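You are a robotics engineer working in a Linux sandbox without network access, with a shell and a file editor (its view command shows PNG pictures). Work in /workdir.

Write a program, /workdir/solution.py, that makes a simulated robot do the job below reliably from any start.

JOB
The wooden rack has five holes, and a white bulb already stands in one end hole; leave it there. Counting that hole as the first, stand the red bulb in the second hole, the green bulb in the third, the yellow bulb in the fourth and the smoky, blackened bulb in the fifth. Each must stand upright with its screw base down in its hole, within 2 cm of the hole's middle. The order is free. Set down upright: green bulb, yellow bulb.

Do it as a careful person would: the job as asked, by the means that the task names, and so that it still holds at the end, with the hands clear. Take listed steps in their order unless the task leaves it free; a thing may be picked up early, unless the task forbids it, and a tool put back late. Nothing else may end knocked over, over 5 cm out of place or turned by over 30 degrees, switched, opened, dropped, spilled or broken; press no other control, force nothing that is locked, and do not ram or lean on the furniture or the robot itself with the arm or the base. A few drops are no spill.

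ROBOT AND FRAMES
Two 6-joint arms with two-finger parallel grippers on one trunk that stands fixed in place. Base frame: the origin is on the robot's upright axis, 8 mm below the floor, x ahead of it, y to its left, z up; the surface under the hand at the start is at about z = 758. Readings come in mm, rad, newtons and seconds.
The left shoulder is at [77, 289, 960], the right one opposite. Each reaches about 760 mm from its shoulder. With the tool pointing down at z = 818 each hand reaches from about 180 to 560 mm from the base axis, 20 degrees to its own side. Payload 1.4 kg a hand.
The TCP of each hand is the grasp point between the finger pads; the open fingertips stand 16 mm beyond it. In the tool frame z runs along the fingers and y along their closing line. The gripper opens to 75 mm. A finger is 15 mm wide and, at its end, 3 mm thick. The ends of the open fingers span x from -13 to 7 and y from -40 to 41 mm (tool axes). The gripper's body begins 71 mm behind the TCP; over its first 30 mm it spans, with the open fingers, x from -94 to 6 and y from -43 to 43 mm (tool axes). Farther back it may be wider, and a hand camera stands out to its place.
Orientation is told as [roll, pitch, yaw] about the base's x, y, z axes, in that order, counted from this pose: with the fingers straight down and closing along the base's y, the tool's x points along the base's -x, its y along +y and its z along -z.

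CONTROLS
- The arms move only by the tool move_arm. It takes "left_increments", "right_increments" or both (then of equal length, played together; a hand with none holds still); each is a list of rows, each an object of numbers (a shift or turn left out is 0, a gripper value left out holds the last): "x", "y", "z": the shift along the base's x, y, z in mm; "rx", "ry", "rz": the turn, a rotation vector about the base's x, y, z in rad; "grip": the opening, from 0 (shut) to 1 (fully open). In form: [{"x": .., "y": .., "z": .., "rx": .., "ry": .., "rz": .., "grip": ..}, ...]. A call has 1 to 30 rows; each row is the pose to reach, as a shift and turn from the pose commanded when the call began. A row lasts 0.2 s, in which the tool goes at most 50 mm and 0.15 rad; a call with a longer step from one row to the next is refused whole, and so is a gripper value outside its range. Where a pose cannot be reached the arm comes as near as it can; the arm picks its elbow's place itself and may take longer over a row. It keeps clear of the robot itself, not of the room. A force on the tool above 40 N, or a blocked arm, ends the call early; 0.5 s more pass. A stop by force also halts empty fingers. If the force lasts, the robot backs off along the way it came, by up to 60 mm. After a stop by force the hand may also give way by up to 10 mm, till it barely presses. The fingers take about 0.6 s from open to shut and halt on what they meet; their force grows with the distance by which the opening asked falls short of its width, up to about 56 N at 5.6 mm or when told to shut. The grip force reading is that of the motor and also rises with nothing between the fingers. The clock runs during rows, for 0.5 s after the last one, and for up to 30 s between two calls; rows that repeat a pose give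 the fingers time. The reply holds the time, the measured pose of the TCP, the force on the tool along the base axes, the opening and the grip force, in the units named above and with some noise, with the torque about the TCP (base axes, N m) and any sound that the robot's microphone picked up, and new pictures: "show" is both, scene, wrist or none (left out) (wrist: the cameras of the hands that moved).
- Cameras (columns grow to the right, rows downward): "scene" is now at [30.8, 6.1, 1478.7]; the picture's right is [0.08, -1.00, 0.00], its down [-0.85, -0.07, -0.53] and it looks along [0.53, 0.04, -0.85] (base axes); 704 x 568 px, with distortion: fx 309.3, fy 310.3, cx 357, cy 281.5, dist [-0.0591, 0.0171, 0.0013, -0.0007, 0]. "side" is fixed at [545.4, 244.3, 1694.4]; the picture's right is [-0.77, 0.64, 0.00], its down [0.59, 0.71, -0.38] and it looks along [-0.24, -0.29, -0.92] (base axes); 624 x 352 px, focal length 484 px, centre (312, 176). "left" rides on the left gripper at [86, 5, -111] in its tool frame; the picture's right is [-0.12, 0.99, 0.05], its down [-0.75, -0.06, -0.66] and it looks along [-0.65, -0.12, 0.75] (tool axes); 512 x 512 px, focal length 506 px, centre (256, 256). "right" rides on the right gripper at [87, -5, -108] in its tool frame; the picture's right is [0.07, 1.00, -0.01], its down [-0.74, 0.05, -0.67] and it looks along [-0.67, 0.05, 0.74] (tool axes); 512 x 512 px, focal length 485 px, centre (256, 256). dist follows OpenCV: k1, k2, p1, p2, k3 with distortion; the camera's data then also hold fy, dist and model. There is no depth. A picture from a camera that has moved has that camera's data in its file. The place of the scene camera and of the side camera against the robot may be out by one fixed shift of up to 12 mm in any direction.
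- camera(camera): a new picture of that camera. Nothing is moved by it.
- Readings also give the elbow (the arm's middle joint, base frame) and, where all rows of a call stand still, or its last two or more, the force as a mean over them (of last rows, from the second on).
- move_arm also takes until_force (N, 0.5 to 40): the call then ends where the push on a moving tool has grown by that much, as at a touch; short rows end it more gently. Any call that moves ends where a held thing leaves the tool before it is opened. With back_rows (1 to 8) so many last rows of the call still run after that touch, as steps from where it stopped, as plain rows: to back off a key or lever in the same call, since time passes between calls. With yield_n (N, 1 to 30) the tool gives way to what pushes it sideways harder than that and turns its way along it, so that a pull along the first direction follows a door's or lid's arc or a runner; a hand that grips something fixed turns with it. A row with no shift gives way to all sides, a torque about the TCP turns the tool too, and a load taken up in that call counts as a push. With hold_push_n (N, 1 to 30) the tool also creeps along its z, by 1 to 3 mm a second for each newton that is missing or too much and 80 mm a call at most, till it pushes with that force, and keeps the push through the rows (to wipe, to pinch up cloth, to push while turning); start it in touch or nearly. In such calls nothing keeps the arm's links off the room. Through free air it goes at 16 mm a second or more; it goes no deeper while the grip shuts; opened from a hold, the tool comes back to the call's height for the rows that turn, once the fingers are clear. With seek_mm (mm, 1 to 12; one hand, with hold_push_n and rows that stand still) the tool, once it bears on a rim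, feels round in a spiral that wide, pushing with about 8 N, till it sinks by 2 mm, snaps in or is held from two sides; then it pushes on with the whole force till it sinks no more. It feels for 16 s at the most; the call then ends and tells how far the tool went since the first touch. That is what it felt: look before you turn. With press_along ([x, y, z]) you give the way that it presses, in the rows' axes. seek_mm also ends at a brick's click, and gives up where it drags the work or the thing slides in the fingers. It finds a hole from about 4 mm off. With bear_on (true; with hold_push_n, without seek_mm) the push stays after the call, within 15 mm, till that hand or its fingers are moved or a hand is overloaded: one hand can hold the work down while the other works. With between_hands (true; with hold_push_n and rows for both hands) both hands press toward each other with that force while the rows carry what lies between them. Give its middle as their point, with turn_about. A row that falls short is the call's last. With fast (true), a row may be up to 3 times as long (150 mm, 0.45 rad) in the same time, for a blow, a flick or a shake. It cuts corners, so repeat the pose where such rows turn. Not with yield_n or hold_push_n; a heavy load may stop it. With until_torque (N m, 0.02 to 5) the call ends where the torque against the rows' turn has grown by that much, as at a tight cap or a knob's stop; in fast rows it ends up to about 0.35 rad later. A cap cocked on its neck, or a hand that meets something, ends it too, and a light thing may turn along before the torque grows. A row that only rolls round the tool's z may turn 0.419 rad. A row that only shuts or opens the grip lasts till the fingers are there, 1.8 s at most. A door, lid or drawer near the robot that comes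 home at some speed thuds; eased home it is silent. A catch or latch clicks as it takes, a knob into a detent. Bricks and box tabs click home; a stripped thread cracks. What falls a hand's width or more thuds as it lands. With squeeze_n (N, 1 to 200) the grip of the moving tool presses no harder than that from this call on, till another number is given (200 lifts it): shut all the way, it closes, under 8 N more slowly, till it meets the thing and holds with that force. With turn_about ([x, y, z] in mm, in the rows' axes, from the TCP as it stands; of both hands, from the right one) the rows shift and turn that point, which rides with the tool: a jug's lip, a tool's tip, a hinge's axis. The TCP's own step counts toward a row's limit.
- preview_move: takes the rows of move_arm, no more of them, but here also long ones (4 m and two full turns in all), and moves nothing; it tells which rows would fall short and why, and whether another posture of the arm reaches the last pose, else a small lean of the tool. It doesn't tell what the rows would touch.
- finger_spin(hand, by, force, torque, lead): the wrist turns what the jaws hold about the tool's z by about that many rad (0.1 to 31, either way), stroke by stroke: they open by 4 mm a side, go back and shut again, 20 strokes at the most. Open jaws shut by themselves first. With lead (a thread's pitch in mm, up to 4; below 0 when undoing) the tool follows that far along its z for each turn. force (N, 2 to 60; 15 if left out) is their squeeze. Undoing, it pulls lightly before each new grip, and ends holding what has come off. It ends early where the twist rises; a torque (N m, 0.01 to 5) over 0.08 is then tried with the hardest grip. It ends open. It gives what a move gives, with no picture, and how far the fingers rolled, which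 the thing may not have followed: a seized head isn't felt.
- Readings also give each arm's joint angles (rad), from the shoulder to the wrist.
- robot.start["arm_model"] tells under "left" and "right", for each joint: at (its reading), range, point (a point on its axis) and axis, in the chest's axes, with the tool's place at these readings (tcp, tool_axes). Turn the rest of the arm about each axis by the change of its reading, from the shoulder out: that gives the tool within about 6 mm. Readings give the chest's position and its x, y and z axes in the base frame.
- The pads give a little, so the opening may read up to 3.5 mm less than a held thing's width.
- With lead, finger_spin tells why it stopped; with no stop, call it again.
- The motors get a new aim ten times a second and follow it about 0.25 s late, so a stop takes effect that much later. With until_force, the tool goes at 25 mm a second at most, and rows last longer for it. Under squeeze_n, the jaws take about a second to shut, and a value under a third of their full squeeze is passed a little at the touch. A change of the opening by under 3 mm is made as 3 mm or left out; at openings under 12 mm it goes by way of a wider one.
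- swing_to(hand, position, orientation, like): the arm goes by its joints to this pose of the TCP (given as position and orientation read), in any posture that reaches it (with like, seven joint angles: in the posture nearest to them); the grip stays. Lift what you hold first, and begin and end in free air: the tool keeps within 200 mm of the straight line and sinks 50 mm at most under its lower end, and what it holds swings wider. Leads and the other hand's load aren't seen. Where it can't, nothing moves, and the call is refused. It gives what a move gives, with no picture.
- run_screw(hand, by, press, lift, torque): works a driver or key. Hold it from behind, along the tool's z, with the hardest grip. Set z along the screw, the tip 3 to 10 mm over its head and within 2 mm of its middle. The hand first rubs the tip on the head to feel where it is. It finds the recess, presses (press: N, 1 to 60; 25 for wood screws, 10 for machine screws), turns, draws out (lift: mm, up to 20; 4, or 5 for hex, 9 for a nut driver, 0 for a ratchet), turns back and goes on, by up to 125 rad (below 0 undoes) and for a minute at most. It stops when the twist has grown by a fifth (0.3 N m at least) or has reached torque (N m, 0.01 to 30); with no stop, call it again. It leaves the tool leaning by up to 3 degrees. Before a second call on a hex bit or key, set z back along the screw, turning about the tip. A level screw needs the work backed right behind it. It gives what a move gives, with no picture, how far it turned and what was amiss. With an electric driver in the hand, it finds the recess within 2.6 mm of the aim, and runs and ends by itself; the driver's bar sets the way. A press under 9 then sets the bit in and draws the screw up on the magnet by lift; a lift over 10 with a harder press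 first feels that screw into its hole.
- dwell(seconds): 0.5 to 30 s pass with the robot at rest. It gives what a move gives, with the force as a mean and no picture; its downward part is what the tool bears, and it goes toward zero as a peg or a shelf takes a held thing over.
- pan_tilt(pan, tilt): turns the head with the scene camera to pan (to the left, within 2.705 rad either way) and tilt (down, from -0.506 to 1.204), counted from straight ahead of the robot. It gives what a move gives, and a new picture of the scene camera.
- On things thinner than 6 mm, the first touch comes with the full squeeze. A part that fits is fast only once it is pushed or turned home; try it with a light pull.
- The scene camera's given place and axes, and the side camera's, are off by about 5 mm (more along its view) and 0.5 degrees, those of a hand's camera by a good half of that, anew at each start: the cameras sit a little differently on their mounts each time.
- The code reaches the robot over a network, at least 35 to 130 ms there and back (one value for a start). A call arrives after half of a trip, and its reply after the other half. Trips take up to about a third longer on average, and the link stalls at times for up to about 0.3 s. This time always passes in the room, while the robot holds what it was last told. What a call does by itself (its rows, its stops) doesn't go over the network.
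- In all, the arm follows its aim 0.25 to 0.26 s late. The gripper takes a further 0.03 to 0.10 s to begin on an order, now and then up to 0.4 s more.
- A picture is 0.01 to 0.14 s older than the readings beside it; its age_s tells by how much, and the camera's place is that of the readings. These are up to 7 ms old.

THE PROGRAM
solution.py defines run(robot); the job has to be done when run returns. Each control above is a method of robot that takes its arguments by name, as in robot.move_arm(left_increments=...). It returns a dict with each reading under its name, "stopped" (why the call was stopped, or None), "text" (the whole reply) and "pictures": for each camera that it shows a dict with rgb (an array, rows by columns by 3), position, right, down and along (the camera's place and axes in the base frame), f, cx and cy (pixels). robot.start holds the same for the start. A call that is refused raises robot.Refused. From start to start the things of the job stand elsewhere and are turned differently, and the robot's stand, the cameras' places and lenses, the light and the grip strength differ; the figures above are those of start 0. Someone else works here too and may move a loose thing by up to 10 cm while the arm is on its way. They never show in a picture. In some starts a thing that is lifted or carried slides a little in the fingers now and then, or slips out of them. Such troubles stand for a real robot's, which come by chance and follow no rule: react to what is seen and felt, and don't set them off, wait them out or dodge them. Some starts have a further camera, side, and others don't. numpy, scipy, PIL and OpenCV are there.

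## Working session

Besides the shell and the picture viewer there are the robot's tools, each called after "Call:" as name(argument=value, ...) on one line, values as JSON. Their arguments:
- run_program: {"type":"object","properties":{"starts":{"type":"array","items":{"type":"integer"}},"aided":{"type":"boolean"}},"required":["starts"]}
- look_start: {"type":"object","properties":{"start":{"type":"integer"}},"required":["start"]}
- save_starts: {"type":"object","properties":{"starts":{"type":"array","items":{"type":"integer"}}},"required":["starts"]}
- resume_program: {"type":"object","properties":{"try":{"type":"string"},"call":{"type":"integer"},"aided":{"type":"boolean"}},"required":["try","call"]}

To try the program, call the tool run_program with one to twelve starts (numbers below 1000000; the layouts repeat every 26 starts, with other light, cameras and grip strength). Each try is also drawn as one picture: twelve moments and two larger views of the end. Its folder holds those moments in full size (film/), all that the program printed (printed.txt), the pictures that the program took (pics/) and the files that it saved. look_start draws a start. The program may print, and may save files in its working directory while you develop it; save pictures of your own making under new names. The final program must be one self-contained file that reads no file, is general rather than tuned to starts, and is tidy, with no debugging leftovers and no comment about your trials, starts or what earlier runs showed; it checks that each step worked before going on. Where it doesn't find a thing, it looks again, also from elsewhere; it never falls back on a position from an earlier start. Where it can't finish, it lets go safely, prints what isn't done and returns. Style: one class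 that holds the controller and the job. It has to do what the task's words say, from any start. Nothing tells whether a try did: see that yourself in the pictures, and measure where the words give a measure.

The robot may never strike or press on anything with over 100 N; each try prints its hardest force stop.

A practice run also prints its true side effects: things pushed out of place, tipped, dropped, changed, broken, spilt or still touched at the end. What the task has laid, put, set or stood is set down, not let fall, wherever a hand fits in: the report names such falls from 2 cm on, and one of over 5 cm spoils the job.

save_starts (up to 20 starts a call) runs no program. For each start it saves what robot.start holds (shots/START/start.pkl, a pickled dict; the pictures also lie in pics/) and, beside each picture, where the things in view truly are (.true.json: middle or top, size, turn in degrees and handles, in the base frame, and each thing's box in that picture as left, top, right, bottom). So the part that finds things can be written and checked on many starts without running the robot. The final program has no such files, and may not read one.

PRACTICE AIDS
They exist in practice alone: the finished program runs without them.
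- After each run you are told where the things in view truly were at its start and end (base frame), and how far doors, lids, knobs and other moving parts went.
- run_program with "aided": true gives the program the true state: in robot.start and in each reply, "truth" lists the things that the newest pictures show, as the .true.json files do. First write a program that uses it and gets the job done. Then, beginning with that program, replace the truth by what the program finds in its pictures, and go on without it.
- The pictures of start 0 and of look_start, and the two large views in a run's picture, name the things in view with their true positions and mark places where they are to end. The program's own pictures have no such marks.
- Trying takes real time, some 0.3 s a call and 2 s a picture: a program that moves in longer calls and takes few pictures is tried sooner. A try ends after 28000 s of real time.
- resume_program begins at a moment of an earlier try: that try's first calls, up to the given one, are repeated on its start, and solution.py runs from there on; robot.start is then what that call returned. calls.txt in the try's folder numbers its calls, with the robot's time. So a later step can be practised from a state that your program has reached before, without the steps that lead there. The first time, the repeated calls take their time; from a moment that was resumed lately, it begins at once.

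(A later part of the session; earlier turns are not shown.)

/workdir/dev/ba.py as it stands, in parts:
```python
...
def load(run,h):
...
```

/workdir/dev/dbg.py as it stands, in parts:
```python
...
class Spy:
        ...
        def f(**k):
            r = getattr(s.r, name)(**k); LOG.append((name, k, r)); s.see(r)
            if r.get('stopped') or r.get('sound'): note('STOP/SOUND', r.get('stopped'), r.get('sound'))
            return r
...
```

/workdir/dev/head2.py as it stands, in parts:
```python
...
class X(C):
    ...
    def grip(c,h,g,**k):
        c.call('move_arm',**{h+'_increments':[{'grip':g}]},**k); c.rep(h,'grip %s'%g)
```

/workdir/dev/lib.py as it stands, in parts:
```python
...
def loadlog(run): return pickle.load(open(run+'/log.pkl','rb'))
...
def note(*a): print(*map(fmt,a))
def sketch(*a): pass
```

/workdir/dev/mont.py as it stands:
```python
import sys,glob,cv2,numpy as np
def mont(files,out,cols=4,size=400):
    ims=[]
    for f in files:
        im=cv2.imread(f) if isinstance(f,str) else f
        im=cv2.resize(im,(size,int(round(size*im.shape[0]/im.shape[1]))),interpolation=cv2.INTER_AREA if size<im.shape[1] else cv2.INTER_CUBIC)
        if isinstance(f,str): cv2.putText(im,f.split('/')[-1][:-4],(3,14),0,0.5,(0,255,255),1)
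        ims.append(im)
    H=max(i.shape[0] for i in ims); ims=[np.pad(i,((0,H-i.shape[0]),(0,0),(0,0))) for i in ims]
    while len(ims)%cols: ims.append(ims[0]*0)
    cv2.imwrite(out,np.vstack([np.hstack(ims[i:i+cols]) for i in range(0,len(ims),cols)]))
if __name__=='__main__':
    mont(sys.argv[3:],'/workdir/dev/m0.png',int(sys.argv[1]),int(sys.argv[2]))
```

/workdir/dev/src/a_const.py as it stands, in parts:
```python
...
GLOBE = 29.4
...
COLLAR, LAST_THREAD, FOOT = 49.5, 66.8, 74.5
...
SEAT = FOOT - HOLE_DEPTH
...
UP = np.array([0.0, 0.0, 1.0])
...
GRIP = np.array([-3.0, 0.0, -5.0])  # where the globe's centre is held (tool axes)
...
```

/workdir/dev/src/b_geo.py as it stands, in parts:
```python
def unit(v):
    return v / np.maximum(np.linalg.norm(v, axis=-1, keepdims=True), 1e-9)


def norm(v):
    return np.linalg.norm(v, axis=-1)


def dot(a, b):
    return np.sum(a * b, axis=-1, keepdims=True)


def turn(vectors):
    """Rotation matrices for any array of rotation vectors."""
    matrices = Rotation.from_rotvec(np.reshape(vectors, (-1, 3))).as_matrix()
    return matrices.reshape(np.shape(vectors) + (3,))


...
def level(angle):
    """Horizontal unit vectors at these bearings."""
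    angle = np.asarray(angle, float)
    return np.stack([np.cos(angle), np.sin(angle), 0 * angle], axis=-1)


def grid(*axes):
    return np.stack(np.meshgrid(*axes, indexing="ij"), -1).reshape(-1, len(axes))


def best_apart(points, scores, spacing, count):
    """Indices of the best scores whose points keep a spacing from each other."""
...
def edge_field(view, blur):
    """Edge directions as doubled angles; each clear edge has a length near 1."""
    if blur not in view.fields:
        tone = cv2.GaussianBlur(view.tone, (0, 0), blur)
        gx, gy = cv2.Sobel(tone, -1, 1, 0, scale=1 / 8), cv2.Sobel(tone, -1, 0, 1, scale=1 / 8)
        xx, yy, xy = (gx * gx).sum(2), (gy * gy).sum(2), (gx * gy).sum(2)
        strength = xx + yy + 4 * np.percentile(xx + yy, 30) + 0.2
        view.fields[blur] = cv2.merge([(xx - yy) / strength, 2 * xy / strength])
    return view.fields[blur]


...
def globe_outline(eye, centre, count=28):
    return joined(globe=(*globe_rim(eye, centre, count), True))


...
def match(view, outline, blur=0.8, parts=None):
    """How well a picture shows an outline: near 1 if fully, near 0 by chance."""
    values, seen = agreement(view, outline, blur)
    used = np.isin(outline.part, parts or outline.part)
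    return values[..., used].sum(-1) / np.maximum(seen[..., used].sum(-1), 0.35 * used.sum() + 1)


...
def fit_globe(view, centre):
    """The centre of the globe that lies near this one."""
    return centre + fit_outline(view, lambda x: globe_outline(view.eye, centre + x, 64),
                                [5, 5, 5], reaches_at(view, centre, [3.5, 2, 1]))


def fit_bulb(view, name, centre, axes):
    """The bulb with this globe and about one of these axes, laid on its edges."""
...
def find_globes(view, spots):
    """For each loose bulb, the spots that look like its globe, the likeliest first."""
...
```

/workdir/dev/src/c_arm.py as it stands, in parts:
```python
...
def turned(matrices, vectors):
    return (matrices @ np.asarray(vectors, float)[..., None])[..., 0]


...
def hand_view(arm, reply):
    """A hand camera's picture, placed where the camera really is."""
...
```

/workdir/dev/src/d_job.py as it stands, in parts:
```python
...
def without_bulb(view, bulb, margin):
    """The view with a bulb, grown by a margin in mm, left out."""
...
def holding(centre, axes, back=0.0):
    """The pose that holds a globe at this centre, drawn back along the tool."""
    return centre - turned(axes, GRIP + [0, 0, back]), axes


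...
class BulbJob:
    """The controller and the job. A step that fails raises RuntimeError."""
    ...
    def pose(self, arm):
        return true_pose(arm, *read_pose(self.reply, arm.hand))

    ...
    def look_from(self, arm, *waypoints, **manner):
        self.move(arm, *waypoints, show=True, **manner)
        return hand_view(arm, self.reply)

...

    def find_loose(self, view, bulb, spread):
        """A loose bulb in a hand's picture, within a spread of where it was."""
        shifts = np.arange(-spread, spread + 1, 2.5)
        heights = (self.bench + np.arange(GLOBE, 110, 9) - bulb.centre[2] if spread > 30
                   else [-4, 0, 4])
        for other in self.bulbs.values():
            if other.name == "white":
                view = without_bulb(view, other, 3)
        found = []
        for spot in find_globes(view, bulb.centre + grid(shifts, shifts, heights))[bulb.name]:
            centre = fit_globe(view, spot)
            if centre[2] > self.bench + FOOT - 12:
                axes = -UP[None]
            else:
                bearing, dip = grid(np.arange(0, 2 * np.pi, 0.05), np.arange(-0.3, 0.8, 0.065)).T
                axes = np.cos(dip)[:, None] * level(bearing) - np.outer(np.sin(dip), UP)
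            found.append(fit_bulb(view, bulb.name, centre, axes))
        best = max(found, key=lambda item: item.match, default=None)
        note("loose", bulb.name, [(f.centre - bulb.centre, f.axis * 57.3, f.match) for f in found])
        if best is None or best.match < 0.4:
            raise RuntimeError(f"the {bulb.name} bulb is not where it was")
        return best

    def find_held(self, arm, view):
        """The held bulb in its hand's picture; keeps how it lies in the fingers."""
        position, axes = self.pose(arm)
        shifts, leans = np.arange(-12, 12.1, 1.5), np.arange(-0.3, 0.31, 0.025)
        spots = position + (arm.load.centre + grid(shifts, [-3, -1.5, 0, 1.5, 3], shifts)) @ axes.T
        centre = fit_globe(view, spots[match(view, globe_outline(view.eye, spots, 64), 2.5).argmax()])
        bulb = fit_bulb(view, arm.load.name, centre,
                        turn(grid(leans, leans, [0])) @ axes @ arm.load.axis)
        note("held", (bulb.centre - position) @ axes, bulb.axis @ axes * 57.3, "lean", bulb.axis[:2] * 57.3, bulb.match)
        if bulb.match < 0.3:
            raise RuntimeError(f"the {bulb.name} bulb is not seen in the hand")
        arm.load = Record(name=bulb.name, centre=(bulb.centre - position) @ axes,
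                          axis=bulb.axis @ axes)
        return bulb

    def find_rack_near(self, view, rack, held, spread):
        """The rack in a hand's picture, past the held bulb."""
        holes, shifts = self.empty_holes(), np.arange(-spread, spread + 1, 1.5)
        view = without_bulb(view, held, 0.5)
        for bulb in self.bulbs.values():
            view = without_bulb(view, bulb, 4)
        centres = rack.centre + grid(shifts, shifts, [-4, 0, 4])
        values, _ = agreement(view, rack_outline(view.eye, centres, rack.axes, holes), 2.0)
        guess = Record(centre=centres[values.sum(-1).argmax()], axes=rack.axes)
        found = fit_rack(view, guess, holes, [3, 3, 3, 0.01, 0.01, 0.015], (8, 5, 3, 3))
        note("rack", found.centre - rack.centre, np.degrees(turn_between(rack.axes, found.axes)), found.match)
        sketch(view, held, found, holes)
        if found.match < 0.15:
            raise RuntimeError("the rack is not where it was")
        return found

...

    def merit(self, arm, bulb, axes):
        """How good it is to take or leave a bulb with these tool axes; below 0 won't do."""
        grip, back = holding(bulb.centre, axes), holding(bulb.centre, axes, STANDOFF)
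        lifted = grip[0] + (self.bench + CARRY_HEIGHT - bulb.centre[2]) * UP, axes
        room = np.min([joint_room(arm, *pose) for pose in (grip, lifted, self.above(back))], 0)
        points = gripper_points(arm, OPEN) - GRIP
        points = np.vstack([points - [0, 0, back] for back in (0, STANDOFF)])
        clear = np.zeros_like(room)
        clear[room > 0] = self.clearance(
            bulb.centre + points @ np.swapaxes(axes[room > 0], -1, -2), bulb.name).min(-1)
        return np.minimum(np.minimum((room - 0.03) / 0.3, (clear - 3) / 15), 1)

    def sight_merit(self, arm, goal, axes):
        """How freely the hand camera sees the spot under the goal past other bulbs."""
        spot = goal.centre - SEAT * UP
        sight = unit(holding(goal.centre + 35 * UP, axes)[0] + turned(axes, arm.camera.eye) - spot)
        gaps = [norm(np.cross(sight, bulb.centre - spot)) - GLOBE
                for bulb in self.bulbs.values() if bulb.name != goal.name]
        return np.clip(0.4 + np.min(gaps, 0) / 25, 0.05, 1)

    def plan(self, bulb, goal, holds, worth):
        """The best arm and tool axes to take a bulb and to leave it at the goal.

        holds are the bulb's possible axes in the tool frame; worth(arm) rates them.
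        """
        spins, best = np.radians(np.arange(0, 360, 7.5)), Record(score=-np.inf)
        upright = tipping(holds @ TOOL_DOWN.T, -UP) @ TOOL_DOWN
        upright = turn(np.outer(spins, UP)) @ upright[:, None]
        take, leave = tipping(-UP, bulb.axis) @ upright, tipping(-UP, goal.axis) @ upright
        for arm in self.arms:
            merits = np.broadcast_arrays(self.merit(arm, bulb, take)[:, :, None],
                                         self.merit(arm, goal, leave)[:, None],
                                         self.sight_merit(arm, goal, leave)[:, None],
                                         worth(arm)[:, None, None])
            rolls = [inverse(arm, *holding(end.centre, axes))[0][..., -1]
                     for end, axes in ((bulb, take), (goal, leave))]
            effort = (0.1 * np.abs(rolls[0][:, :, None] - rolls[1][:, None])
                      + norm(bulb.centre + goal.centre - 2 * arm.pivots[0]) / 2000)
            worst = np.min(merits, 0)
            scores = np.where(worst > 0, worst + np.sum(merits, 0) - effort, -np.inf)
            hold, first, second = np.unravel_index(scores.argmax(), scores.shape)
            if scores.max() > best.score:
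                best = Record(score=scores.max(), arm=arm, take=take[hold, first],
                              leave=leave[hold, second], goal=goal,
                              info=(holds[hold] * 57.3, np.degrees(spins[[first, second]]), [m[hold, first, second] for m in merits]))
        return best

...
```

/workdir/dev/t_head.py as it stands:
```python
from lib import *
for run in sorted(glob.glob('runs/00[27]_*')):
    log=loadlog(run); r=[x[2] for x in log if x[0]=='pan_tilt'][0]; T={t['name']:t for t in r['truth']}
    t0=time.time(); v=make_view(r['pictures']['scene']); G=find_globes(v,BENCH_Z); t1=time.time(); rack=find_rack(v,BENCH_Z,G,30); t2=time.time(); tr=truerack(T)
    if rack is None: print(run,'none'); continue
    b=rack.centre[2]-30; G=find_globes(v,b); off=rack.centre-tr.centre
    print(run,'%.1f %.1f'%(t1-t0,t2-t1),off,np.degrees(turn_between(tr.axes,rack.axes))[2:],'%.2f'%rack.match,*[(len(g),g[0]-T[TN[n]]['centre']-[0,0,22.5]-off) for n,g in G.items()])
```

```bash
cd /workdir; for r in runs/009*; do echo $r; grep -v -e loose $r/notes.txt | cut -c1-250; done
```

```text
runs/009_start0
#3 plan yellow 4.28 right ([ 11.  -11.   55.1] [315.  307.5] (1.00 1.00 1.00 0.87))
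#7 cal right [4.  1.8 3.8 1.6] [ 0.6 -0.9  0.   0.4  1.6  1.6 -2.7] [ 2.5  4.7 -1.4]
#7 plan yellow 4.28 right ([ 11.  -11.   55.1] [307.5 300. ] (1.00 1.00 1.00 0.87))
#12 at grip [0.5 0.7 0.6]
#13 carry 23.54 [0.2 0.  0. ]
#15 held [-2.2  1.8 -4.8] [  9.3 -10.4  55.6] lean [ 1.1 -1.4] 0.87
#15 rack [ 2.4 -4.9 -0.3] [-0.2 -0.1  0.2] 0.48
#17 RES B (0 0) [-1.4 -0.8  6. ] [ -2.8  -2.  -12.7] tilt 3 [511. -85. 826.] [504. -15. 773.]
#19 held [-2.4  1.7 -4.5] [  9.4 -10.3  55.6] lean [-0.5 -0. ] 0.86
#19 rack [-1.6  0.3 -0.2] [-0.1 -0.1 -0.3] 0.52
#21 RES B (0 0) [-1.5 -0.2  5.1] [ -2.9  -1.2 -12.9] tilt 3 [509. -86. 826.] [503. -16. 773.]
#23 held [-2.5  1.7 -4.4] [  9.4 -10.3  55.6] lean [ 0.1 -0.1] 0.89
#23 rack [-1.4 -0.3 -0.5] [-0.1 -0.  -0.5] 0.66
#25 RES B (2.50 0) [ 1.5 -0.7  6.8] [ -2.3  -2.  -13.1] tilt 3 [508. -86. 825.] [501. -16. 773.]
#27 held [-2.4  1.7 -4.6] [  9.3 -10.3  55.6] lean [0.  0.1] 0.88
#27 rack [-0.5 -0.4  0.2] [ 0.1  0.1 -0.1] 0.61
#32 RES B (-2.50 0) [-4.8 -0.9  2.9] [-3.2 -1.  -0.4] [-3.7  0.5 -0.2] [-3.6  0.8 -0.3] [-3.   0.  -0.2] tilt 3 [506. -85. 839.] [501. -16. 773.]
#34 held [-2.3  1.7 -4.8] [  9.1 -10.4  55.6] lean [-0.2 -0.2] 0.86
#34 rack [ 0.4 -0.4  0.2] [0.1 0.1 0. ] 0.57
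#39 RES B (0 2.50) [-0.5  1.9  3.7] [-0.8  3.1  0.1] [-0.6  3.2 -0.4] [ 0.2  2.4 -0.1] [ 0.2  2.8 -0.2] tilt 3 [510. -83. 839.] [501. -16. 773.]
#41 held [-2.4  1.7 -4.8] [ 10.2 -10.2  55.4] lean [-0.9  0.8] 0.87
#41 rack [ 0.3  0.7 -0.4] [-0.2 -0.1 -0.1] 0.49
#43 RES B (0 -2.50) [-1.2 -2.1  5.1] [ -2.   -3.1 -11.7] tilt 3 [507. -86. 827.] [501. -16. 773.]
#45 held [-2.6  1.7 -4.7] [ 10.4 -10.3  55.4] lean [-0.4  0.1] 0.87
#45 rack [-0.7 -0.8 -0.3] [-0.  -0.1 -0.3] 0.61
#48 RES A (0 0) [ 2.7 -1.8  4.9] [ 2.9 -0.1  0.4] [ 2.1  1.1 -0. ] tilt 8 [502. -86. 838.] [500. -16. 773.]
#50 held [-2.6  1.7 -4.8] [  9.4 -10.1  55.6] lean [ 0.4 -1. ] 0.86
#50 rack [-2.4 -0.3  0.5] [ 0.1  0.  -0.5] 0.65
#53 RES A (0 0) [3.2 0.1 5.2] [ 2.6 -0.5 -0.1] [ 1.3  1.9 -0.5] tilt 8 [498. -86. 837.] [498. -17. 773.]
#55 held [-2.8  1.8 -4.7] [  9.  -10.2  55.7] lean [-0.4 -0.5] 0.85
#55 rack [-5.5 -1.7  0.7] [ 0.2  0.1 -1.7] 0.73
#58 RES A (2.50 0) [ 4.5 -1.5  4.6] [ 4.3 -0.3 -0.7] [ 4.1  0.4 -0.6] tilt 8 [493. -88. 838.] [493. -18. 773.]
#60 held [-2.5  1.6 -4.8] [  8.  -10.1  55.8] lean [ 0.2 -0.9] 0.88
#60 rack [-3.1 -0.1 -0.6] [-0.1  0.  -1.2] 0.72
#63 RES A (-2.50 0) [ 0.4 -0.9  5.4] [ 1.1  0.  -0.7] [ 0.2  1.2 -0.8] tilt 8 [485. -88. 837.] [489. -19. 773.]
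#65 held [-2.5  1.6 -5. ] [  7.2 -10.   56. ] lean [ 0.2 -0.7] 0.86
#65 rack [-5.2 -1.9 -0.1] [ 0.  -0.  -1.8] 0.72
#68 RES A (0 2.50) [2.9 0.6 4.1] [ 3.9  1.3 -0.4] [ 2.5  2.8 -0.3] tilt 8 [480. -88. 838.] [484. -20. 773.]
#70 held [-2.5  1.6 -5.1] [  6.1 -10.1  56.1] lean [-0.2 -1.4] 0.85
#70 rack [-4.6 -0.4 -0.1] [-0.   0.  -1.4] 0.65
#73 RES A (0 -2.50) [ 3.3 -3.5  5.2] [ 3.2 -2.6  1.4] [ 1.5  0.7 -0.9] tilt 8 [473. -90. 838.] [480. -20. 773.]
#75 held [-2.3  1.6 -5.3] [  4.9 -10.1  56.2] lean [ 0.2 -1.2] 0.86
#75 rack [-5.   0.  -0.7] [ 0.   0.  -1.1] 0.69
#77 clock: 290.9 left_position: [249.7, 470.5, 1019.3] left_orientation: [0.002, 0.003, 0.002] left_contact_force: [0.8, -0.3, -0.3] left_mean force: [0.65, 0.0, -0.18] left_wrist_torque: [0.02, -0.02, 0.01] left_finger_gap: 74.9 left_gripper_force: 
#77 RES C (0 0) [-2.5 -0.8  1.9] [ 6.   5.5 -0. ] tilt 1 [478. -87. 840.] [475. -21. 773.]
#79 held [-2.2  1.6 -5.4] [  3.6 -10.3  56.2] lean [-0.1 -1.4] 0.83
#79 rack [ 0.8 -0.4  0.3] [ 0.3 -0.1 -0. ] 0.54
#81 clock: 319.1 left_position: [249.7, 470.5, 1019.3] left_orientation: [0.002, 0.003, 0.002] left_contact_force: [0.6, -0.3, -0.3] left_mean force: [0.7, 0.02, -0.12] left_wrist_torque: [-0.01, -0.01, 0.01] left_finger_gap: 74.9 left_gripper_force:
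#81 RES C (0 0) [ 0.3 -0.8  4.5] [4.9 6.8 0.3] tilt 3 [477. -87. 839.] [476. -21. 773.]
#83 held [-2.3  1.7 -5.4] [  1.4 -10.7  56.3] lean [-0.6 -2.5] 0.85
#83 rack [-0.9  0.3 -0.2] [ 0.3 -0.1  0.2] 0.48
#85 STOP/SOUND stopped in row 3 (right hand): it sank and bears again, or is held from two sides; the commanded pose is now the measured one None
#85 the right arm stopped: stopped in row 3 (right hand): it sank and bears again, or is held from two sides; the commanded pose is now the measured one
#85 clock: 340.0 left_position: [249.9, 470.5, 1019.3] left_orientation: [0.003, 0.003, 0.0] left_contact_force: [0.4, 1.0, 0.4] left_mean force: [0.55, 0.05, -0.16] left_wrist_torque: [-0.02, 0.03, -0.01] left_finger_gap: 74.9 left_gripper_force: 0.
#85 RES C (2.50 0) [-5.4  0.2  2.1] [ -0.9   2.1 -19.6] tilt 3 [473. -88. 818.] [475. -21. 773.]
#87 held [-2.3  1.6 -5.5] [  0.8 -11.   56.2] lean [ 0.  -0.7] 0.83
#87 rack [ 0.4  0.  -0.4] [ 0.  -0.1 -0.1] 0.55
#89 clock: 369.8 left_position: [249.9, 470.5, 1019.3] left_orientation: [0.003, 0.003, 0.0] left_contact_force: [1.2, 0.8, 0.9] left_mean force: [0.93, 0.37, 0.51] left_wrist_torque: [0.02, -0.02, 0.02] left_finger_gap: 74.9 left_gripper_force: 0.0 
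#89 RES C (-2.50 0) [-2.4  0.1  6. ] [  0.7   4.2 -20.7] tilt 2 [474. -86. 818.] [476. -20. 773.]
#91 held [-2.4  1.7 -5.5] [ -0.9 -11.4  56.2] lean [ 2.3 -1.4] 0.85
#91 rack [1.9 0.6 0.9] [-0.1  0.1  0.3] 0.69
#93 clock: 399.1 left_position: [249.9, 470.5, 1019.3] left_orientation: [0.003, 0.003, 0.0] left_contact_force: [1.0, 0.0, 0.5] left_mean force: [0.89, 0.4, 0.48] left_wrist_torque: [0.0, 0.0, -0.02] left_finger_gap: 74.9 left_gripper_force: 0.2 lef
#93 RES C (0 2.50) [10.1  3.9 10.3] [21.1 13.6  1.6] tilt 9 [491. -82. 841.] [477. -20. 773.]
#95 held [-2.3  1.7 -5.6] [ -4.9 -11.9  55.8] lean [ 0.4 -4.3] 0.86
#95 rack [-0.8  1.  -1. ] [-0.  -0.   0.2] 0.48
#97 STOP/SOUND stopped in row 3 (right hand): it sank and bears again, or is held from two sides; the commanded pose is now the measured one None
#97 the right arm stopped: stopped in row 3 (right hand): it sank and bears again, or is held from two sides; the commanded pose is now the measured one
#97 clock: 415.8 left_position: [249.9, 470.5, 1019.3] left_orientation: [0.003, 0.003, 0.0] left_contact_force: [1.1, 1.3, 0.3] left_mean force: [0.86, 0.4, 0.5] left_wrist_torque: [0.05, 0.04, -0.02] left_finger_gap: 74.9 left_gripper_force: 0.0 le
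#97 RES C (0 -2.50) [-2.7 -1.9  1.4] [ -0.2   0.6 -19.7] tilt 2 [476. -90. 818.] [477. -20. 773.]
runs/009_start2
#3 plan yellow 4.49 right ([29.5 -0.  49.1] [90.  82.5] (1.00 1.00 1.00 1.00))
#7 cal right [3.3 4.6 4.9 3.3] [ 0.3 -0.1  0.  -0.1  3.9  0.3  1.5] [10.6 -2.6 -7.3]
#7 plan yellow 4.49 right ([29.5 -0.  49.1] [90.  82.5] (1.00 1.00 1.00 1.00))
#11 at grip [-1.6  0.4  1.3]
#12 carry 23.50 [0.8 0.  0. ]
#14 held [-3.9  3.  -4.4] [26.9 -1.8 50.6] lean [2.  2.3] 0.85
#14 rack [-2.7  3.5 -0.4] [0.3 0.1 0.1] 0.70
#16 RES B (0 0) [-0.9 -0.3  7.4] [ -2.1  -2.3 -13.2] tilt 4 [519. -17. 818.] [512.  49. 764.]
#18 held [-8.7  1.3  1.2] [30.6 -0.  48.4] lean [-2.5 -4.2] 0.84
#18 rack [ 0.6 -1.4 -0.3] [-0.2  0.  -0.3] 0.64
#23 RES B (0 0) [-2.8 -2.9  1.4] [-0.2  0.  -2.1] [-0.3  1.3 -2.1] [-0.2  1.4 -1.8] [-0.3  1.6 -2.1] tilt 1 [520. -22. 832.] [511.  49. 764.]
#25 held [-3.9  3.  -4.5] [28.1 -1.7 49.9] lean [1.5 2.3] 0.86
#25 rack [-2.2  0.8 -0.1] [-0.1 -0.   0.1] 0.67
#30 RES B (2.50 0) [1.5 0.7 4.9] [1.8 2.  0.4] [2.3 1.9 0.6] [2.5 2.2 0.5] [2.2 2.3 0.4] tilt 2 [522. -16. 832.] [511.  49. 764.]
#32 held [-4.1  3.1 -3. ] [28.2  1.1 49.9] lean [-3.3 -0. ] 0.90
#32 rack [-0.1 -0.  -0.2] [-0.1  0.1  0.1] 0.62
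#34 RES B (-2.50 0) [-4.4 -2.3  1.3] [-3.  -0.8 -9.5] tilt 3 [517. -18. 821.] [510.  49. 764.]
#36 held [-4.   3.1 -3.1] [28.1  1.1 49.9] lean [-0.2 -0.1] 0.91
#36 rack [-0.9 -0.7 -0.4] [ 0.1  0.1 -0.5] 0.72
#38 RES B (0 2.50) [-0.4  1.4  4.8] [ -2.6  -0.  -10.7] tilt 4 [516. -18. 819.] [509.  48. 764.]
#40 held [-0.7  3.7 -2.7] [25.   0.6 51.6] lean [0.9 3.2] 0.76
#40 rack [-1.7  0.4 -0.2] [-0.2 -0.1 -0.1] 0.62
#45 RES B (0 -2.50) [-2.5 -3.3  3.7] [-0.3 -2.3 -2.2] [-0.1 -1.  -2.6] [ 0.  -1.1 -2.8] [ 0.2 -1.  -2.7] tilt 7 [517. -18. 830.] [509.  48. 764.]
#47 held [-3.   2.9 -3.9] [29.1  1.3 49.4] lean [-1.6 -4.6] 0.86
#47 rack [ 0.5 -0.2 -0. ] [-0.   0.  -0.1] 0.59
#50 RES A (0 0) [ 2.7 -1.2  2.4] [ 4.4  0.  -0.2] [ 3.2  1.5 -0.3] tilt 9 [512. -18. 830.] [509.  48. 764.]
#52 held [-3.3  2.9 -3.8] [29.   1.3 49.4] lean [-0.6 -0.3] 0.89
#52 rack [-1.2 -1.   0.4] [-0.  -0.  -0.6] 0.61
#55 RES A (0 0) [ 1.5 -1.5  2.7] [ 3.   0.3 -1. ] [ 1.8  1.9 -0.8] tilt 9 [509. -19. 830.] [507.  47. 764.]
#57 held [-0.7  3.8 -3.2] [26.5  0.3 50.8] lean [0.6 2.2] 0.77
#57 rack [-3.2 -0.9 -0.3] [-0.  -0.1 -0.8] 0.59
#60 RES A (2.50 0) [ 5.3 -1.7  4.2] [ 4.8 -2.1 -1.9] [ 3.   0.4 -1.8] tilt 9 [507. -21. 831.] [504.  46. 764.]
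#62 held [-3.2  2.9 -4. ] [30.1  1.2 48.7] lean [-1.9 -4.4] 0.87
#62 rack [-1.1 -0.2 -0.3] [-0.  -0.  -0.4] 0.58
#65 RES A (-2.50 0) [-0.4 -2.6  4.3] [-1.9 -1.1 -7.5] [ -8.8  -1.6 -16.3] tilt 7 [494. -23. 813.] [498.  44. 764.]
#67 held [-3.3  3.  -4.1] [30.2  1.2 48.7] lean [-0.3 -0.4] 0.88
#67 rack [-9.3 -3.2  0.3] [ 0.5  0.1 -3.1] 0.82
#70 RES A (0 2.50) [ 1.8 -0.1  3.1] [ 2.7  0.7 -0.4] [ 1.4  3.  -0.2] tilt 9 [491. -22. 830.] [493.  43. 764.]
#72 held [-3.3  2.9 -4. ] [29.9  1.3 48.8] lean [-0.8 -0.3] 0.88
#72 rack [-4.5  0.1 -0.4] [-0.2 -0.1 -1.2] 0.61
#75 RES A (0 -2.50) [ 1.6 -5.5  2.8] [ 3.9 -2.7  0.7] [2.4 0.5 0.7] tilt 10 [486. -25. 831.] [490.  42. 764.]
#77 held [-3.2  3.  -4.4] [31.3  1.1 48. ] lean [-0.7 -2.1] 0.85
#77 rack [-1.  -0.2  0.1] [-0.1 -0.1 -0.2] 0.60
#79 clock: 307.0 left_position: [250.2, 469.7, 1019.9] left_orientation: [-0.003, 0.0, -0.002] left_contact_force: [-0.8, -0.5, -0.5] left_mean force: [-0.56, -0.69, -0.57] left_wrist_torque: [-0.01, 0.0, -0.01] left_finger_gap: 74.9 left_gripper_for
#79 RES C (0 0) [-0.7 -0.4  1.8] [  0.9   5.5 -21.6] tilt 7 [491. -20. 811.] [489.  43. 764.]
#81 held [-3.   3.1 -5.2] [33.6  1.2 46.4] lean [-0.7 -2.6] 0.77
#81 rack [ 0.7 -0.3  0.2] [-0. -0. -0.] 0.61
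#83 clock: 336.4 left_position: [250.2, 469.7, 1019.9] left_orientation: [-0.003, 0.0, -0.002] left_contact_force: [-0.2, -0.4, -1.2] left_mean force: [-0.53, -0.72, -0.55] left_wrist_torque: [0.0, 0.01, -0.01] left_finger_gap: 74.9 left_gripper_forc
#83 RES C (0 0) [1.1 1.7 4.7] [ 5.  10.4 -1.2] tilt 7 [493. -17. 832.] [489.  43. 764.]
#85 held [-1.8  3.3 -7.2] [36.2  1.2 44.4] lean [-1.3 -4.2] 0.84
#85 rack [ 0.7 -0.  -0. ] [-0.1 -0.  -0.1] 0.53
#87 clock: 365.0 left_position: [250.2, 469.7, 1019.9] left_orientation: [-0.003, 0.0, -0.002] left_contact_force: [-0.7, -0.9, 0.0] left_mean force: [-0.49, -0.66, -0.5] left_wrist_torque: [0.02, 0.01, 0.0] left_finger_gap: 74.9 left_gripper_force: 
#87 RES C (2.50 0) [ 1.2 -2.4  0.5] [ 2.4  4.2 -4.6] tilt 8 [490. -24. 830.] [490.  43. 764.]
#89 held [-3.6  3.2 -7.1] [42.   1.4 38.9] lean [-2.9 -9.2] 0.82
#89 rack [-0.6  1.2  0.2] [0.  0.1 0.2] 0.48
#91 clock: 393.8 left_position: [250.2, 469.7, 1019.9] left_orientation: [-0.003, 0.0, -0.002] left_contact_force: [-1.5, -1.8, -0.4] left_mean force: [-0.55, -0.71, -0.57] left_wrist_torque: [0.05, -0.01, -0.02] left_finger_gap: 74.9 left_gripper_fo
#91 RES C (-2.50 0) [-4.5 -0.5  0.8] [ 1.7  8.8 -5.3] tilt 10 [487. -22. 830.] [490.  43. 764.]
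#93 held [-4.   3.1 -7.7] [45.5  1.9 34.8] lean [-5.3 -8.2] 0.70
#93 rack [ 0.7 -0.9  0.5] [-0.1  0.1 -0.2] 0.42
#95 clock: 422.2 left_position: [250.2, 469.7, 1019.9] left_orientation: [-0.003, 0.0, -0.002] left_contact_force: [-0.3, -0.4, -0.6] left_mean force: [-0.53, -0.66, -0.5] left_wrist_torque: [0.0, 0.02, 0.0] left_finger_gap: 74.9 left_gripper_force: 
#95 RES C (0 2.50) [-14.2  -3.2  -3.3] [-8.7  1.7 -7.3] tilt 23 [477. -32. 832.] [490.  41. 764.]
#96 TRUTH moved wooden bulb rack (490.00 41.00 764.00) (482.00 20.00 764.00) 0
#96 TRUTH moved white bulb (491.00 178.00 809.00) (485.00 156.00 809.00) 0
#97 held [-5.7  3.3 -8.9] [45.5  6.6 34.2] lean [-7.3 -1.7] 0.46
#97 rack [ -8.6 -20.4   0. ] [ 0.1 -0.2 -0.6] 0.56
#99 clock: 452.5 left_position: [250.2, 469.7, 1019.9] left_orientation: [-0.003, 0.0, -0.002] left_contact_force: [-0.7, -0.5, -0.1] left_mean force: [-0.43, -0.7, -0.53] left_wrist_torque: [-0.01, 0.02, 0.03] left_finger_gap: 74.9 left_gripper_forc
#99 RES C (0 -2.50) [-13.7  -8.3  -5.7] [ -0.2  -2.6 -16.8] tilt 42 [472. -60. 826.] [482.  20. 764.]
runs/009_start6
#2 plan yellow 4.33 right ([20.5 15.4 51.3] [90.  82.5] (1.00 1.00 1.00 0.91))
#6 cal right [2.5 2.7 2.6 2.6] [-0.3  0.5  0.  -0.9  2.1  0.2  1.5] [10.4 -5.1 -8.5]
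#6 plan yellow 4.43 right ([20.9 10.5 52.3] [75.  67.5] (1.00 1.00 1.00 0.96))
#10 Traceback (most recent call last):
  File "solution.py", line 1022, in run
    try: main(Spy(robot))
         ~~~~^^^^^^^^^^^^
  File "solution.py", line 1030, in main
    J.pick(arm, bulb, plan.take)
    ~~~~~~^^^^^^^^^^^^^^^^^^^^^^
  File "solution.py", line 935, in pick
    raise RuntimeError(f"the {bulb.name} bulb is not where it was")
RuntimeError: the yellow bulb is not where it was
```

```bash
cd /workdir && grep loose runs/009_start6/notes.txt | head; python dev/mont.py 3 512 runs/009_start2/sk0{14,18,40}.png runs/009_start0/sk015.png $(ls runs/009_start6/pics/*right.png | tail -2)
```

```text
#7 loose yellow (([ 0.1 -3.2  1.3] [ -0.9  -0.9 -57.3] 0.55) ([  6.1  20.8 -23.7] [ 35.1  42.2 -16.5] 0.65) ([-16.6 -32.1  28. ] [ -0.3  -0.2 -57.3] 0.18))
#8 loose yellow (([ 7.4 -6.7  6.6] [-0.8 56.6 -8.9] 0.63))
#10 loose yellow (([-1.1  3.9  6.5] [ -0.4   0.3 -57.3] 0.29))
    bulb = self.find_loose(self.look_from(arm, holding(bulb.centre, axes), step=10), bulb, 8)
  File "solution.py", line 833, in find_loose
```

View /workdir/dev/m0.png

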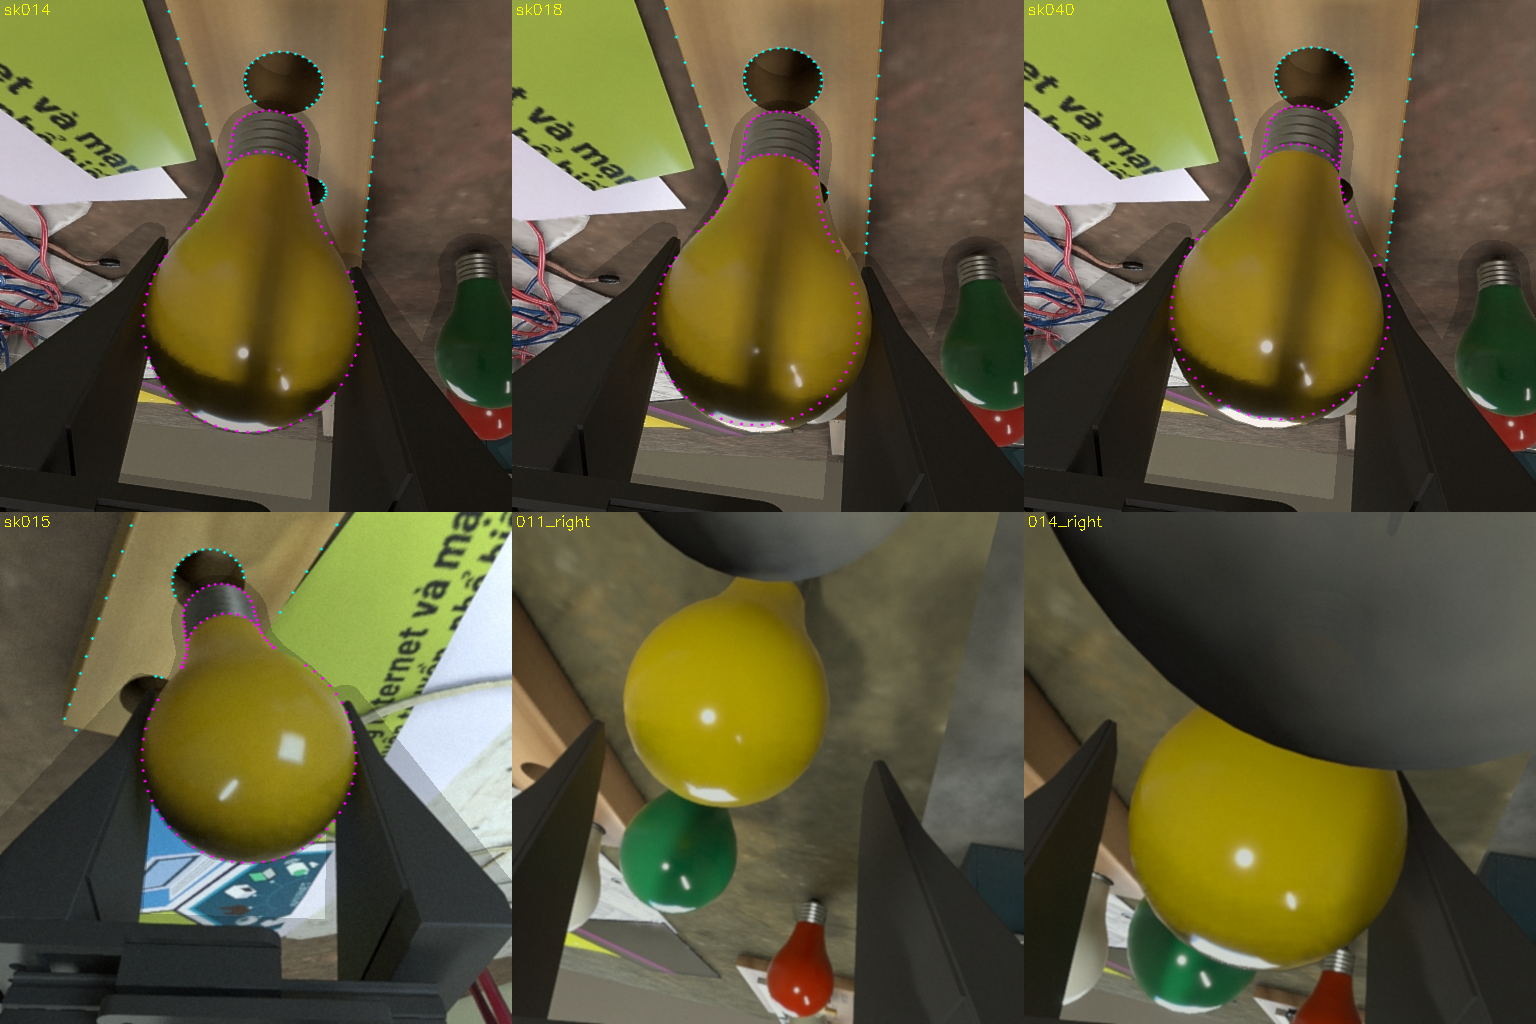

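```bash
cd /workdir && python - <<'EOF'
s=open('dev/src/b_geo.py').read()
s=s.replace('''    """Edge directions as doubled angles; each clear edge has a length near 1."""''','''    """Edge directions as doubled angles; an edge that stands out has a length near 1."""''')
s=s.replace('''        strength = xx + yy + 4 * np.percentile(xx + yy, 30) + 0.2
''','''        strength = (0.55 * (xx + yy) + 2 * cv2.GaussianBlur(xx + yy, (0, 0), 3 * blur + 2)
                    + 2 * np.percentile(xx + yy, 30) + 0.1)
''')
open('dev/src/b_geo.py','w').write(s)

s=open('dev/src/d_job.py').read()
i=s.index('    def find_loose'); j=s.index('    def find_rack_near')
s=s[:i]+'''    def find_loose(self, view, bulb, spread):
        """A loose bulb in a hand's picture, within a spread of where it was."""
        shifts = np.arange(-spread, spread + 1, 2.5)
        heights = (self.bench + np.arange(GLOBE, 110, 9) - bulb.centre[2] if spread > 30
                   else [-4, 0, 4])
        for other in self.bulbs.values():
            if other.name != bulb.name and norm(other.centre - view.eye) < norm(bulb.centre - view.eye):
                view = without_bulb(view, other, 2)
        found = []
        for spot in find_globes(view, bulb.centre + grid(shifts, shifts, heights))[bulb.name]:
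            centre = fit_globe(view, spot)
            if centre[2] > self.bench + FOOT - 12:
                axes = -UP[None]
            else:
                bearing, dip = grid(np.arange(0, 2 * np.pi, 0.05), np.arange(-0.3, 0.8, 0.065)).T
                axes = np.cos(dip)[:, None] * level(bearing) - np.outer(np.sin(dip), UP)
            found.append(fit_bulb(view, bulb.name, centre, axes))
        best = max(found, key=lambda item: item.match, default=None)
        note("loose", bulb.name, [(f.centre - bulb.centre, f.axis * 57.3, f.match) for f in found])
        sketch(view, best)
        if best is None or best.match < 0.3:
            raise RuntimeError(f"the {bulb.name} bulb is not where it was")
        return best

    def find_between_fingers(self, arm, view, load):
        """The bulb in a hand's picture that lies about like this load, in the tool frame."""
        view = Record(**{**vars(view), "eye": arm.camera.eye, "axes": arm.camera.axes,
                         "clear": np.ones_like(view.clear)})
        shifts, leans = np.arange(-12, 12.1, 1.2), np.arange(-0.3, 0.31, 0.025)
        spots = load.centre + grid(shifts, shifts[5:-5], shifts)
        roundness = match(view, globe_outline(view.eye, spots, 64), 2.5)
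        starts = [load.centre] + [spots[i] for i in best_apart(spots, roundness, 3, 4)]
        found = [fit_bulb(view, load.name, centre, turn(grid(leans, leans, [0])) @ load.axis)
                 for centre in starts]
        best = max(found, key=lambda bulb: bulb.match - norm(bulb.centre - load.centre) / 200)
        note("held", best.centre, best.axis * 57.3, "lean", (self.pose(arm)[1] @ best.axis)[:2] * 57.3, best.match, [(norm(f.centre - best.centre), f.match) for f in found if norm(f.centre - best.centre) > 0.7])
        sketch(view, best)
        if best.match < 0.2:
            raise RuntimeError(f"the {load.name} bulb is not seen between the fingers")
        return best

    def find_held(self, arm, view):
        """The held bulb in its hand's picture; keeps how it lies in the fingers."""
        arm.load = self.find_between_fingers(arm, view, arm.load)
        return self.held(arm)

    def held(self, arm):
        position, axes = self.pose(arm)
        return Record(name=arm.load.name, centre=position + axes @ arm.load.centre,
                      axis=axes @ arm.load.axis)

'''+s[j:]
s=s.replace('''            bulb = self.find_loose(self.look_from(arm, holding(bulb.centre, axes), step=10), bulb, 8)
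            position, frame = self.pose(arm)
            arm.load = Record(name=bulb.name, centre=(bulb.centre - position) @ frame,
                              axis=bulb.axis @ frame)
''','''            view = self.look_from(arm, holding(bulb.centre, axes), step=10)
            position, frame = self.pose(arm)
            arm.load = Record(name=bulb.name, centre=(bulb.centre - position) @ frame,
                              axis=bulb.axis @ frame)
            bulb = self.find_held(arm, view)
''')
i=s.index('    def sight_merit'); j=s.index('    def plan(self')
s=s[:i]+s[j:]
s=s.replace('''                                         self.sight_merit(arm, goal, leave)[:, None],
''','')
s=s.replace('''        return np.minimum(np.minimum((room - 0.03) / 0.3, (clear - 3) / 15), 1)
''','''        spot = bulb.centre + watched * bulb.axis
        sight = unit(grip[0] + turned(axes, arm.camera.eye) + 0.7 * watched * UP - spot)
        beside = np.min([norm(other.centre - spot - sight * np.maximum(dot(sight, other.centre - spot), 0))
                         for other in self.bulbs.values() if other.name != bulb.name], 0)
        return np.min([(room - 0.03) / 0.3, (clear - 3) / 15,
                       np.clip(0.4 + (beside - GLOBE) / 30, 0.05, 1)], 0)
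''')
s=s.replace('''    def merit(self, arm, bulb, axes):
        """How good it is to take or leave a bulb with these tool axes; below 0 won't do."""''','''    def merit(self, arm, bulb, axes, watched):
        """How good it is to take or leave a bulb with these tool axes; below 0 won't do.

        The arm has to reach, the gripper to keep clear, and the camera should
        see the spot that lies so far along the bulb's axis as watched tells.
        """''')
s=s.replace("self.merit(arm, bulb, take)","self.merit(arm, bulb, take, 25)").replace("self.merit(arm, goal, leave)","self.merit(arm, goal, leave, SEAT)")
open('dev/src/d_job.py','w').write(s)
EOF
python dev/t_head.py
cat > dev/t_held.py <<'EOF'
from lib import *
run,h,name=sys.argv[1:4]; log=loadlog(run); J=BulbJob(Record(start=log[0][2])); arm=J.arms[h=='right']; arm.load=Record(name=name,centre=GRIP,axis=unit(np.array(eval(sys.argv[4]))))
for i,(n,k,r) in enumerate(log[:60]):
    if i>10 and h in r.get('pictures',{}):
        J.reply=r; t0=time.time(); print(i,end=' '); J.find_held(arm,hand_view(arm,r))
print(time.time()-t0)
EOF
python dev/t_held.py runs/009_start2 right yellow 29,0,49.
```

```text
11 held [-4.4  0.4 -3.8] [27.1 -0.8 50.5] lean [4.2 5.1] 0.61 ((2.15 0.57) (3.12 0.56))
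14 held [-4.4  3.  -3.9] [27.4 -1.7 50.3] lean [5.7 3.7] 0.60 ((2.45 0.48) (2.92 0.46) (1.20 0.58) (7.31 0.35))
16 held [-4.3  2.9 -3.9] [26.  -1.9 51. ] lean [3.3 2.5] 0.56 ((3.50 0.45) (6.14 0.40))
18 held [-4.4  3.  -3.9] [27.2 -1.6 50.4] lean [3.4 1.4] 0.64 ((3.28 0.45) (7.77 0.36))
20 held [-4.5  3.  -4. ] [27.7 -1.5 50.1] lean [5.8 4.8] 0.62 ((2.67 0.47) (6.31 0.38))
25 held [-4.5  3.  -4. ] [28.7 -1.7 49.6] lean [5.3 3.5] 0.59 ((5.82 0.37))
32 held [-4.4  3.1 -2.7] [28.6  1.1 49.6] lean [0.6 1.4] 0.63 ((3.12 0.47) (4.23 0.41))
36 held [-4.5  3.1 -2.7] [28.7  1.2 49.6] lean [3.6 1.3] 0.63 ((2.76 0.48) (6.67 0.38))
40 held [-3.6  2.9 -3.2] [28.5  1.2 49.7] lean [3.5 1.3] 0.63 ((3.08 0.46) (6.47 0.38))
47 held [-3.6  2.9 -3.4] [29.7  1.2 49. ] lean [ 2.2 -3.3] 0.65 ((3.33 0.46) (3.46 0.46))
52 held [-3.7  2.9 -3.5] [29.6  1.3 49.1] lean [3.3 1. ] 0.62 ((2.78 0.46) (6.41 0.35))
57 held [-3.7  2.9 -3.5] [29.8  1.2 48.9] lean [3.1 0.4] 0.61 ((2.87 0.46) (6.37 0.37))
0.20063352584838867Traceback (most recent call last):
  File "/workdir/dev/t_head.py", line 4, in <module>
    t0=time.time(); v=make_view(r['pictures']['scene']); G=find_globes(v,BENCH_Z); t1=time.time(); rack=find_rack(v,BENCH_Z,G,30); t2=time.time(); tr=truerack(T)
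                                                           ~~~~~~~~~~~^^^^^^^^^^^
  File "/workdir/dev/src/b_geo.py", line 341, in find_globes
    roundness = match(view, globe_outline(view.eye, spots), blur_at(view, spots.mean(0), 1.1))
                            ~~~~~~~~~~~~~^^^^^^^^^^^^^^^^^
  File "/workdir/dev/src/b_geo.py", line 164, in globe_outline
    return joined(globe=(*globe_rim(eye, centre, count), True))
                          ~~~~~~~~~^^^^^^^^^^^^^^^^^^^^
  File "/workdir/dev/src/b_geo.py", line 153, in globe_rim
    centre = centre[..., None, :]
             ~~~~~~^^^^^^^^^^^^^^
TypeError: 'float' object is not subscriptable
```

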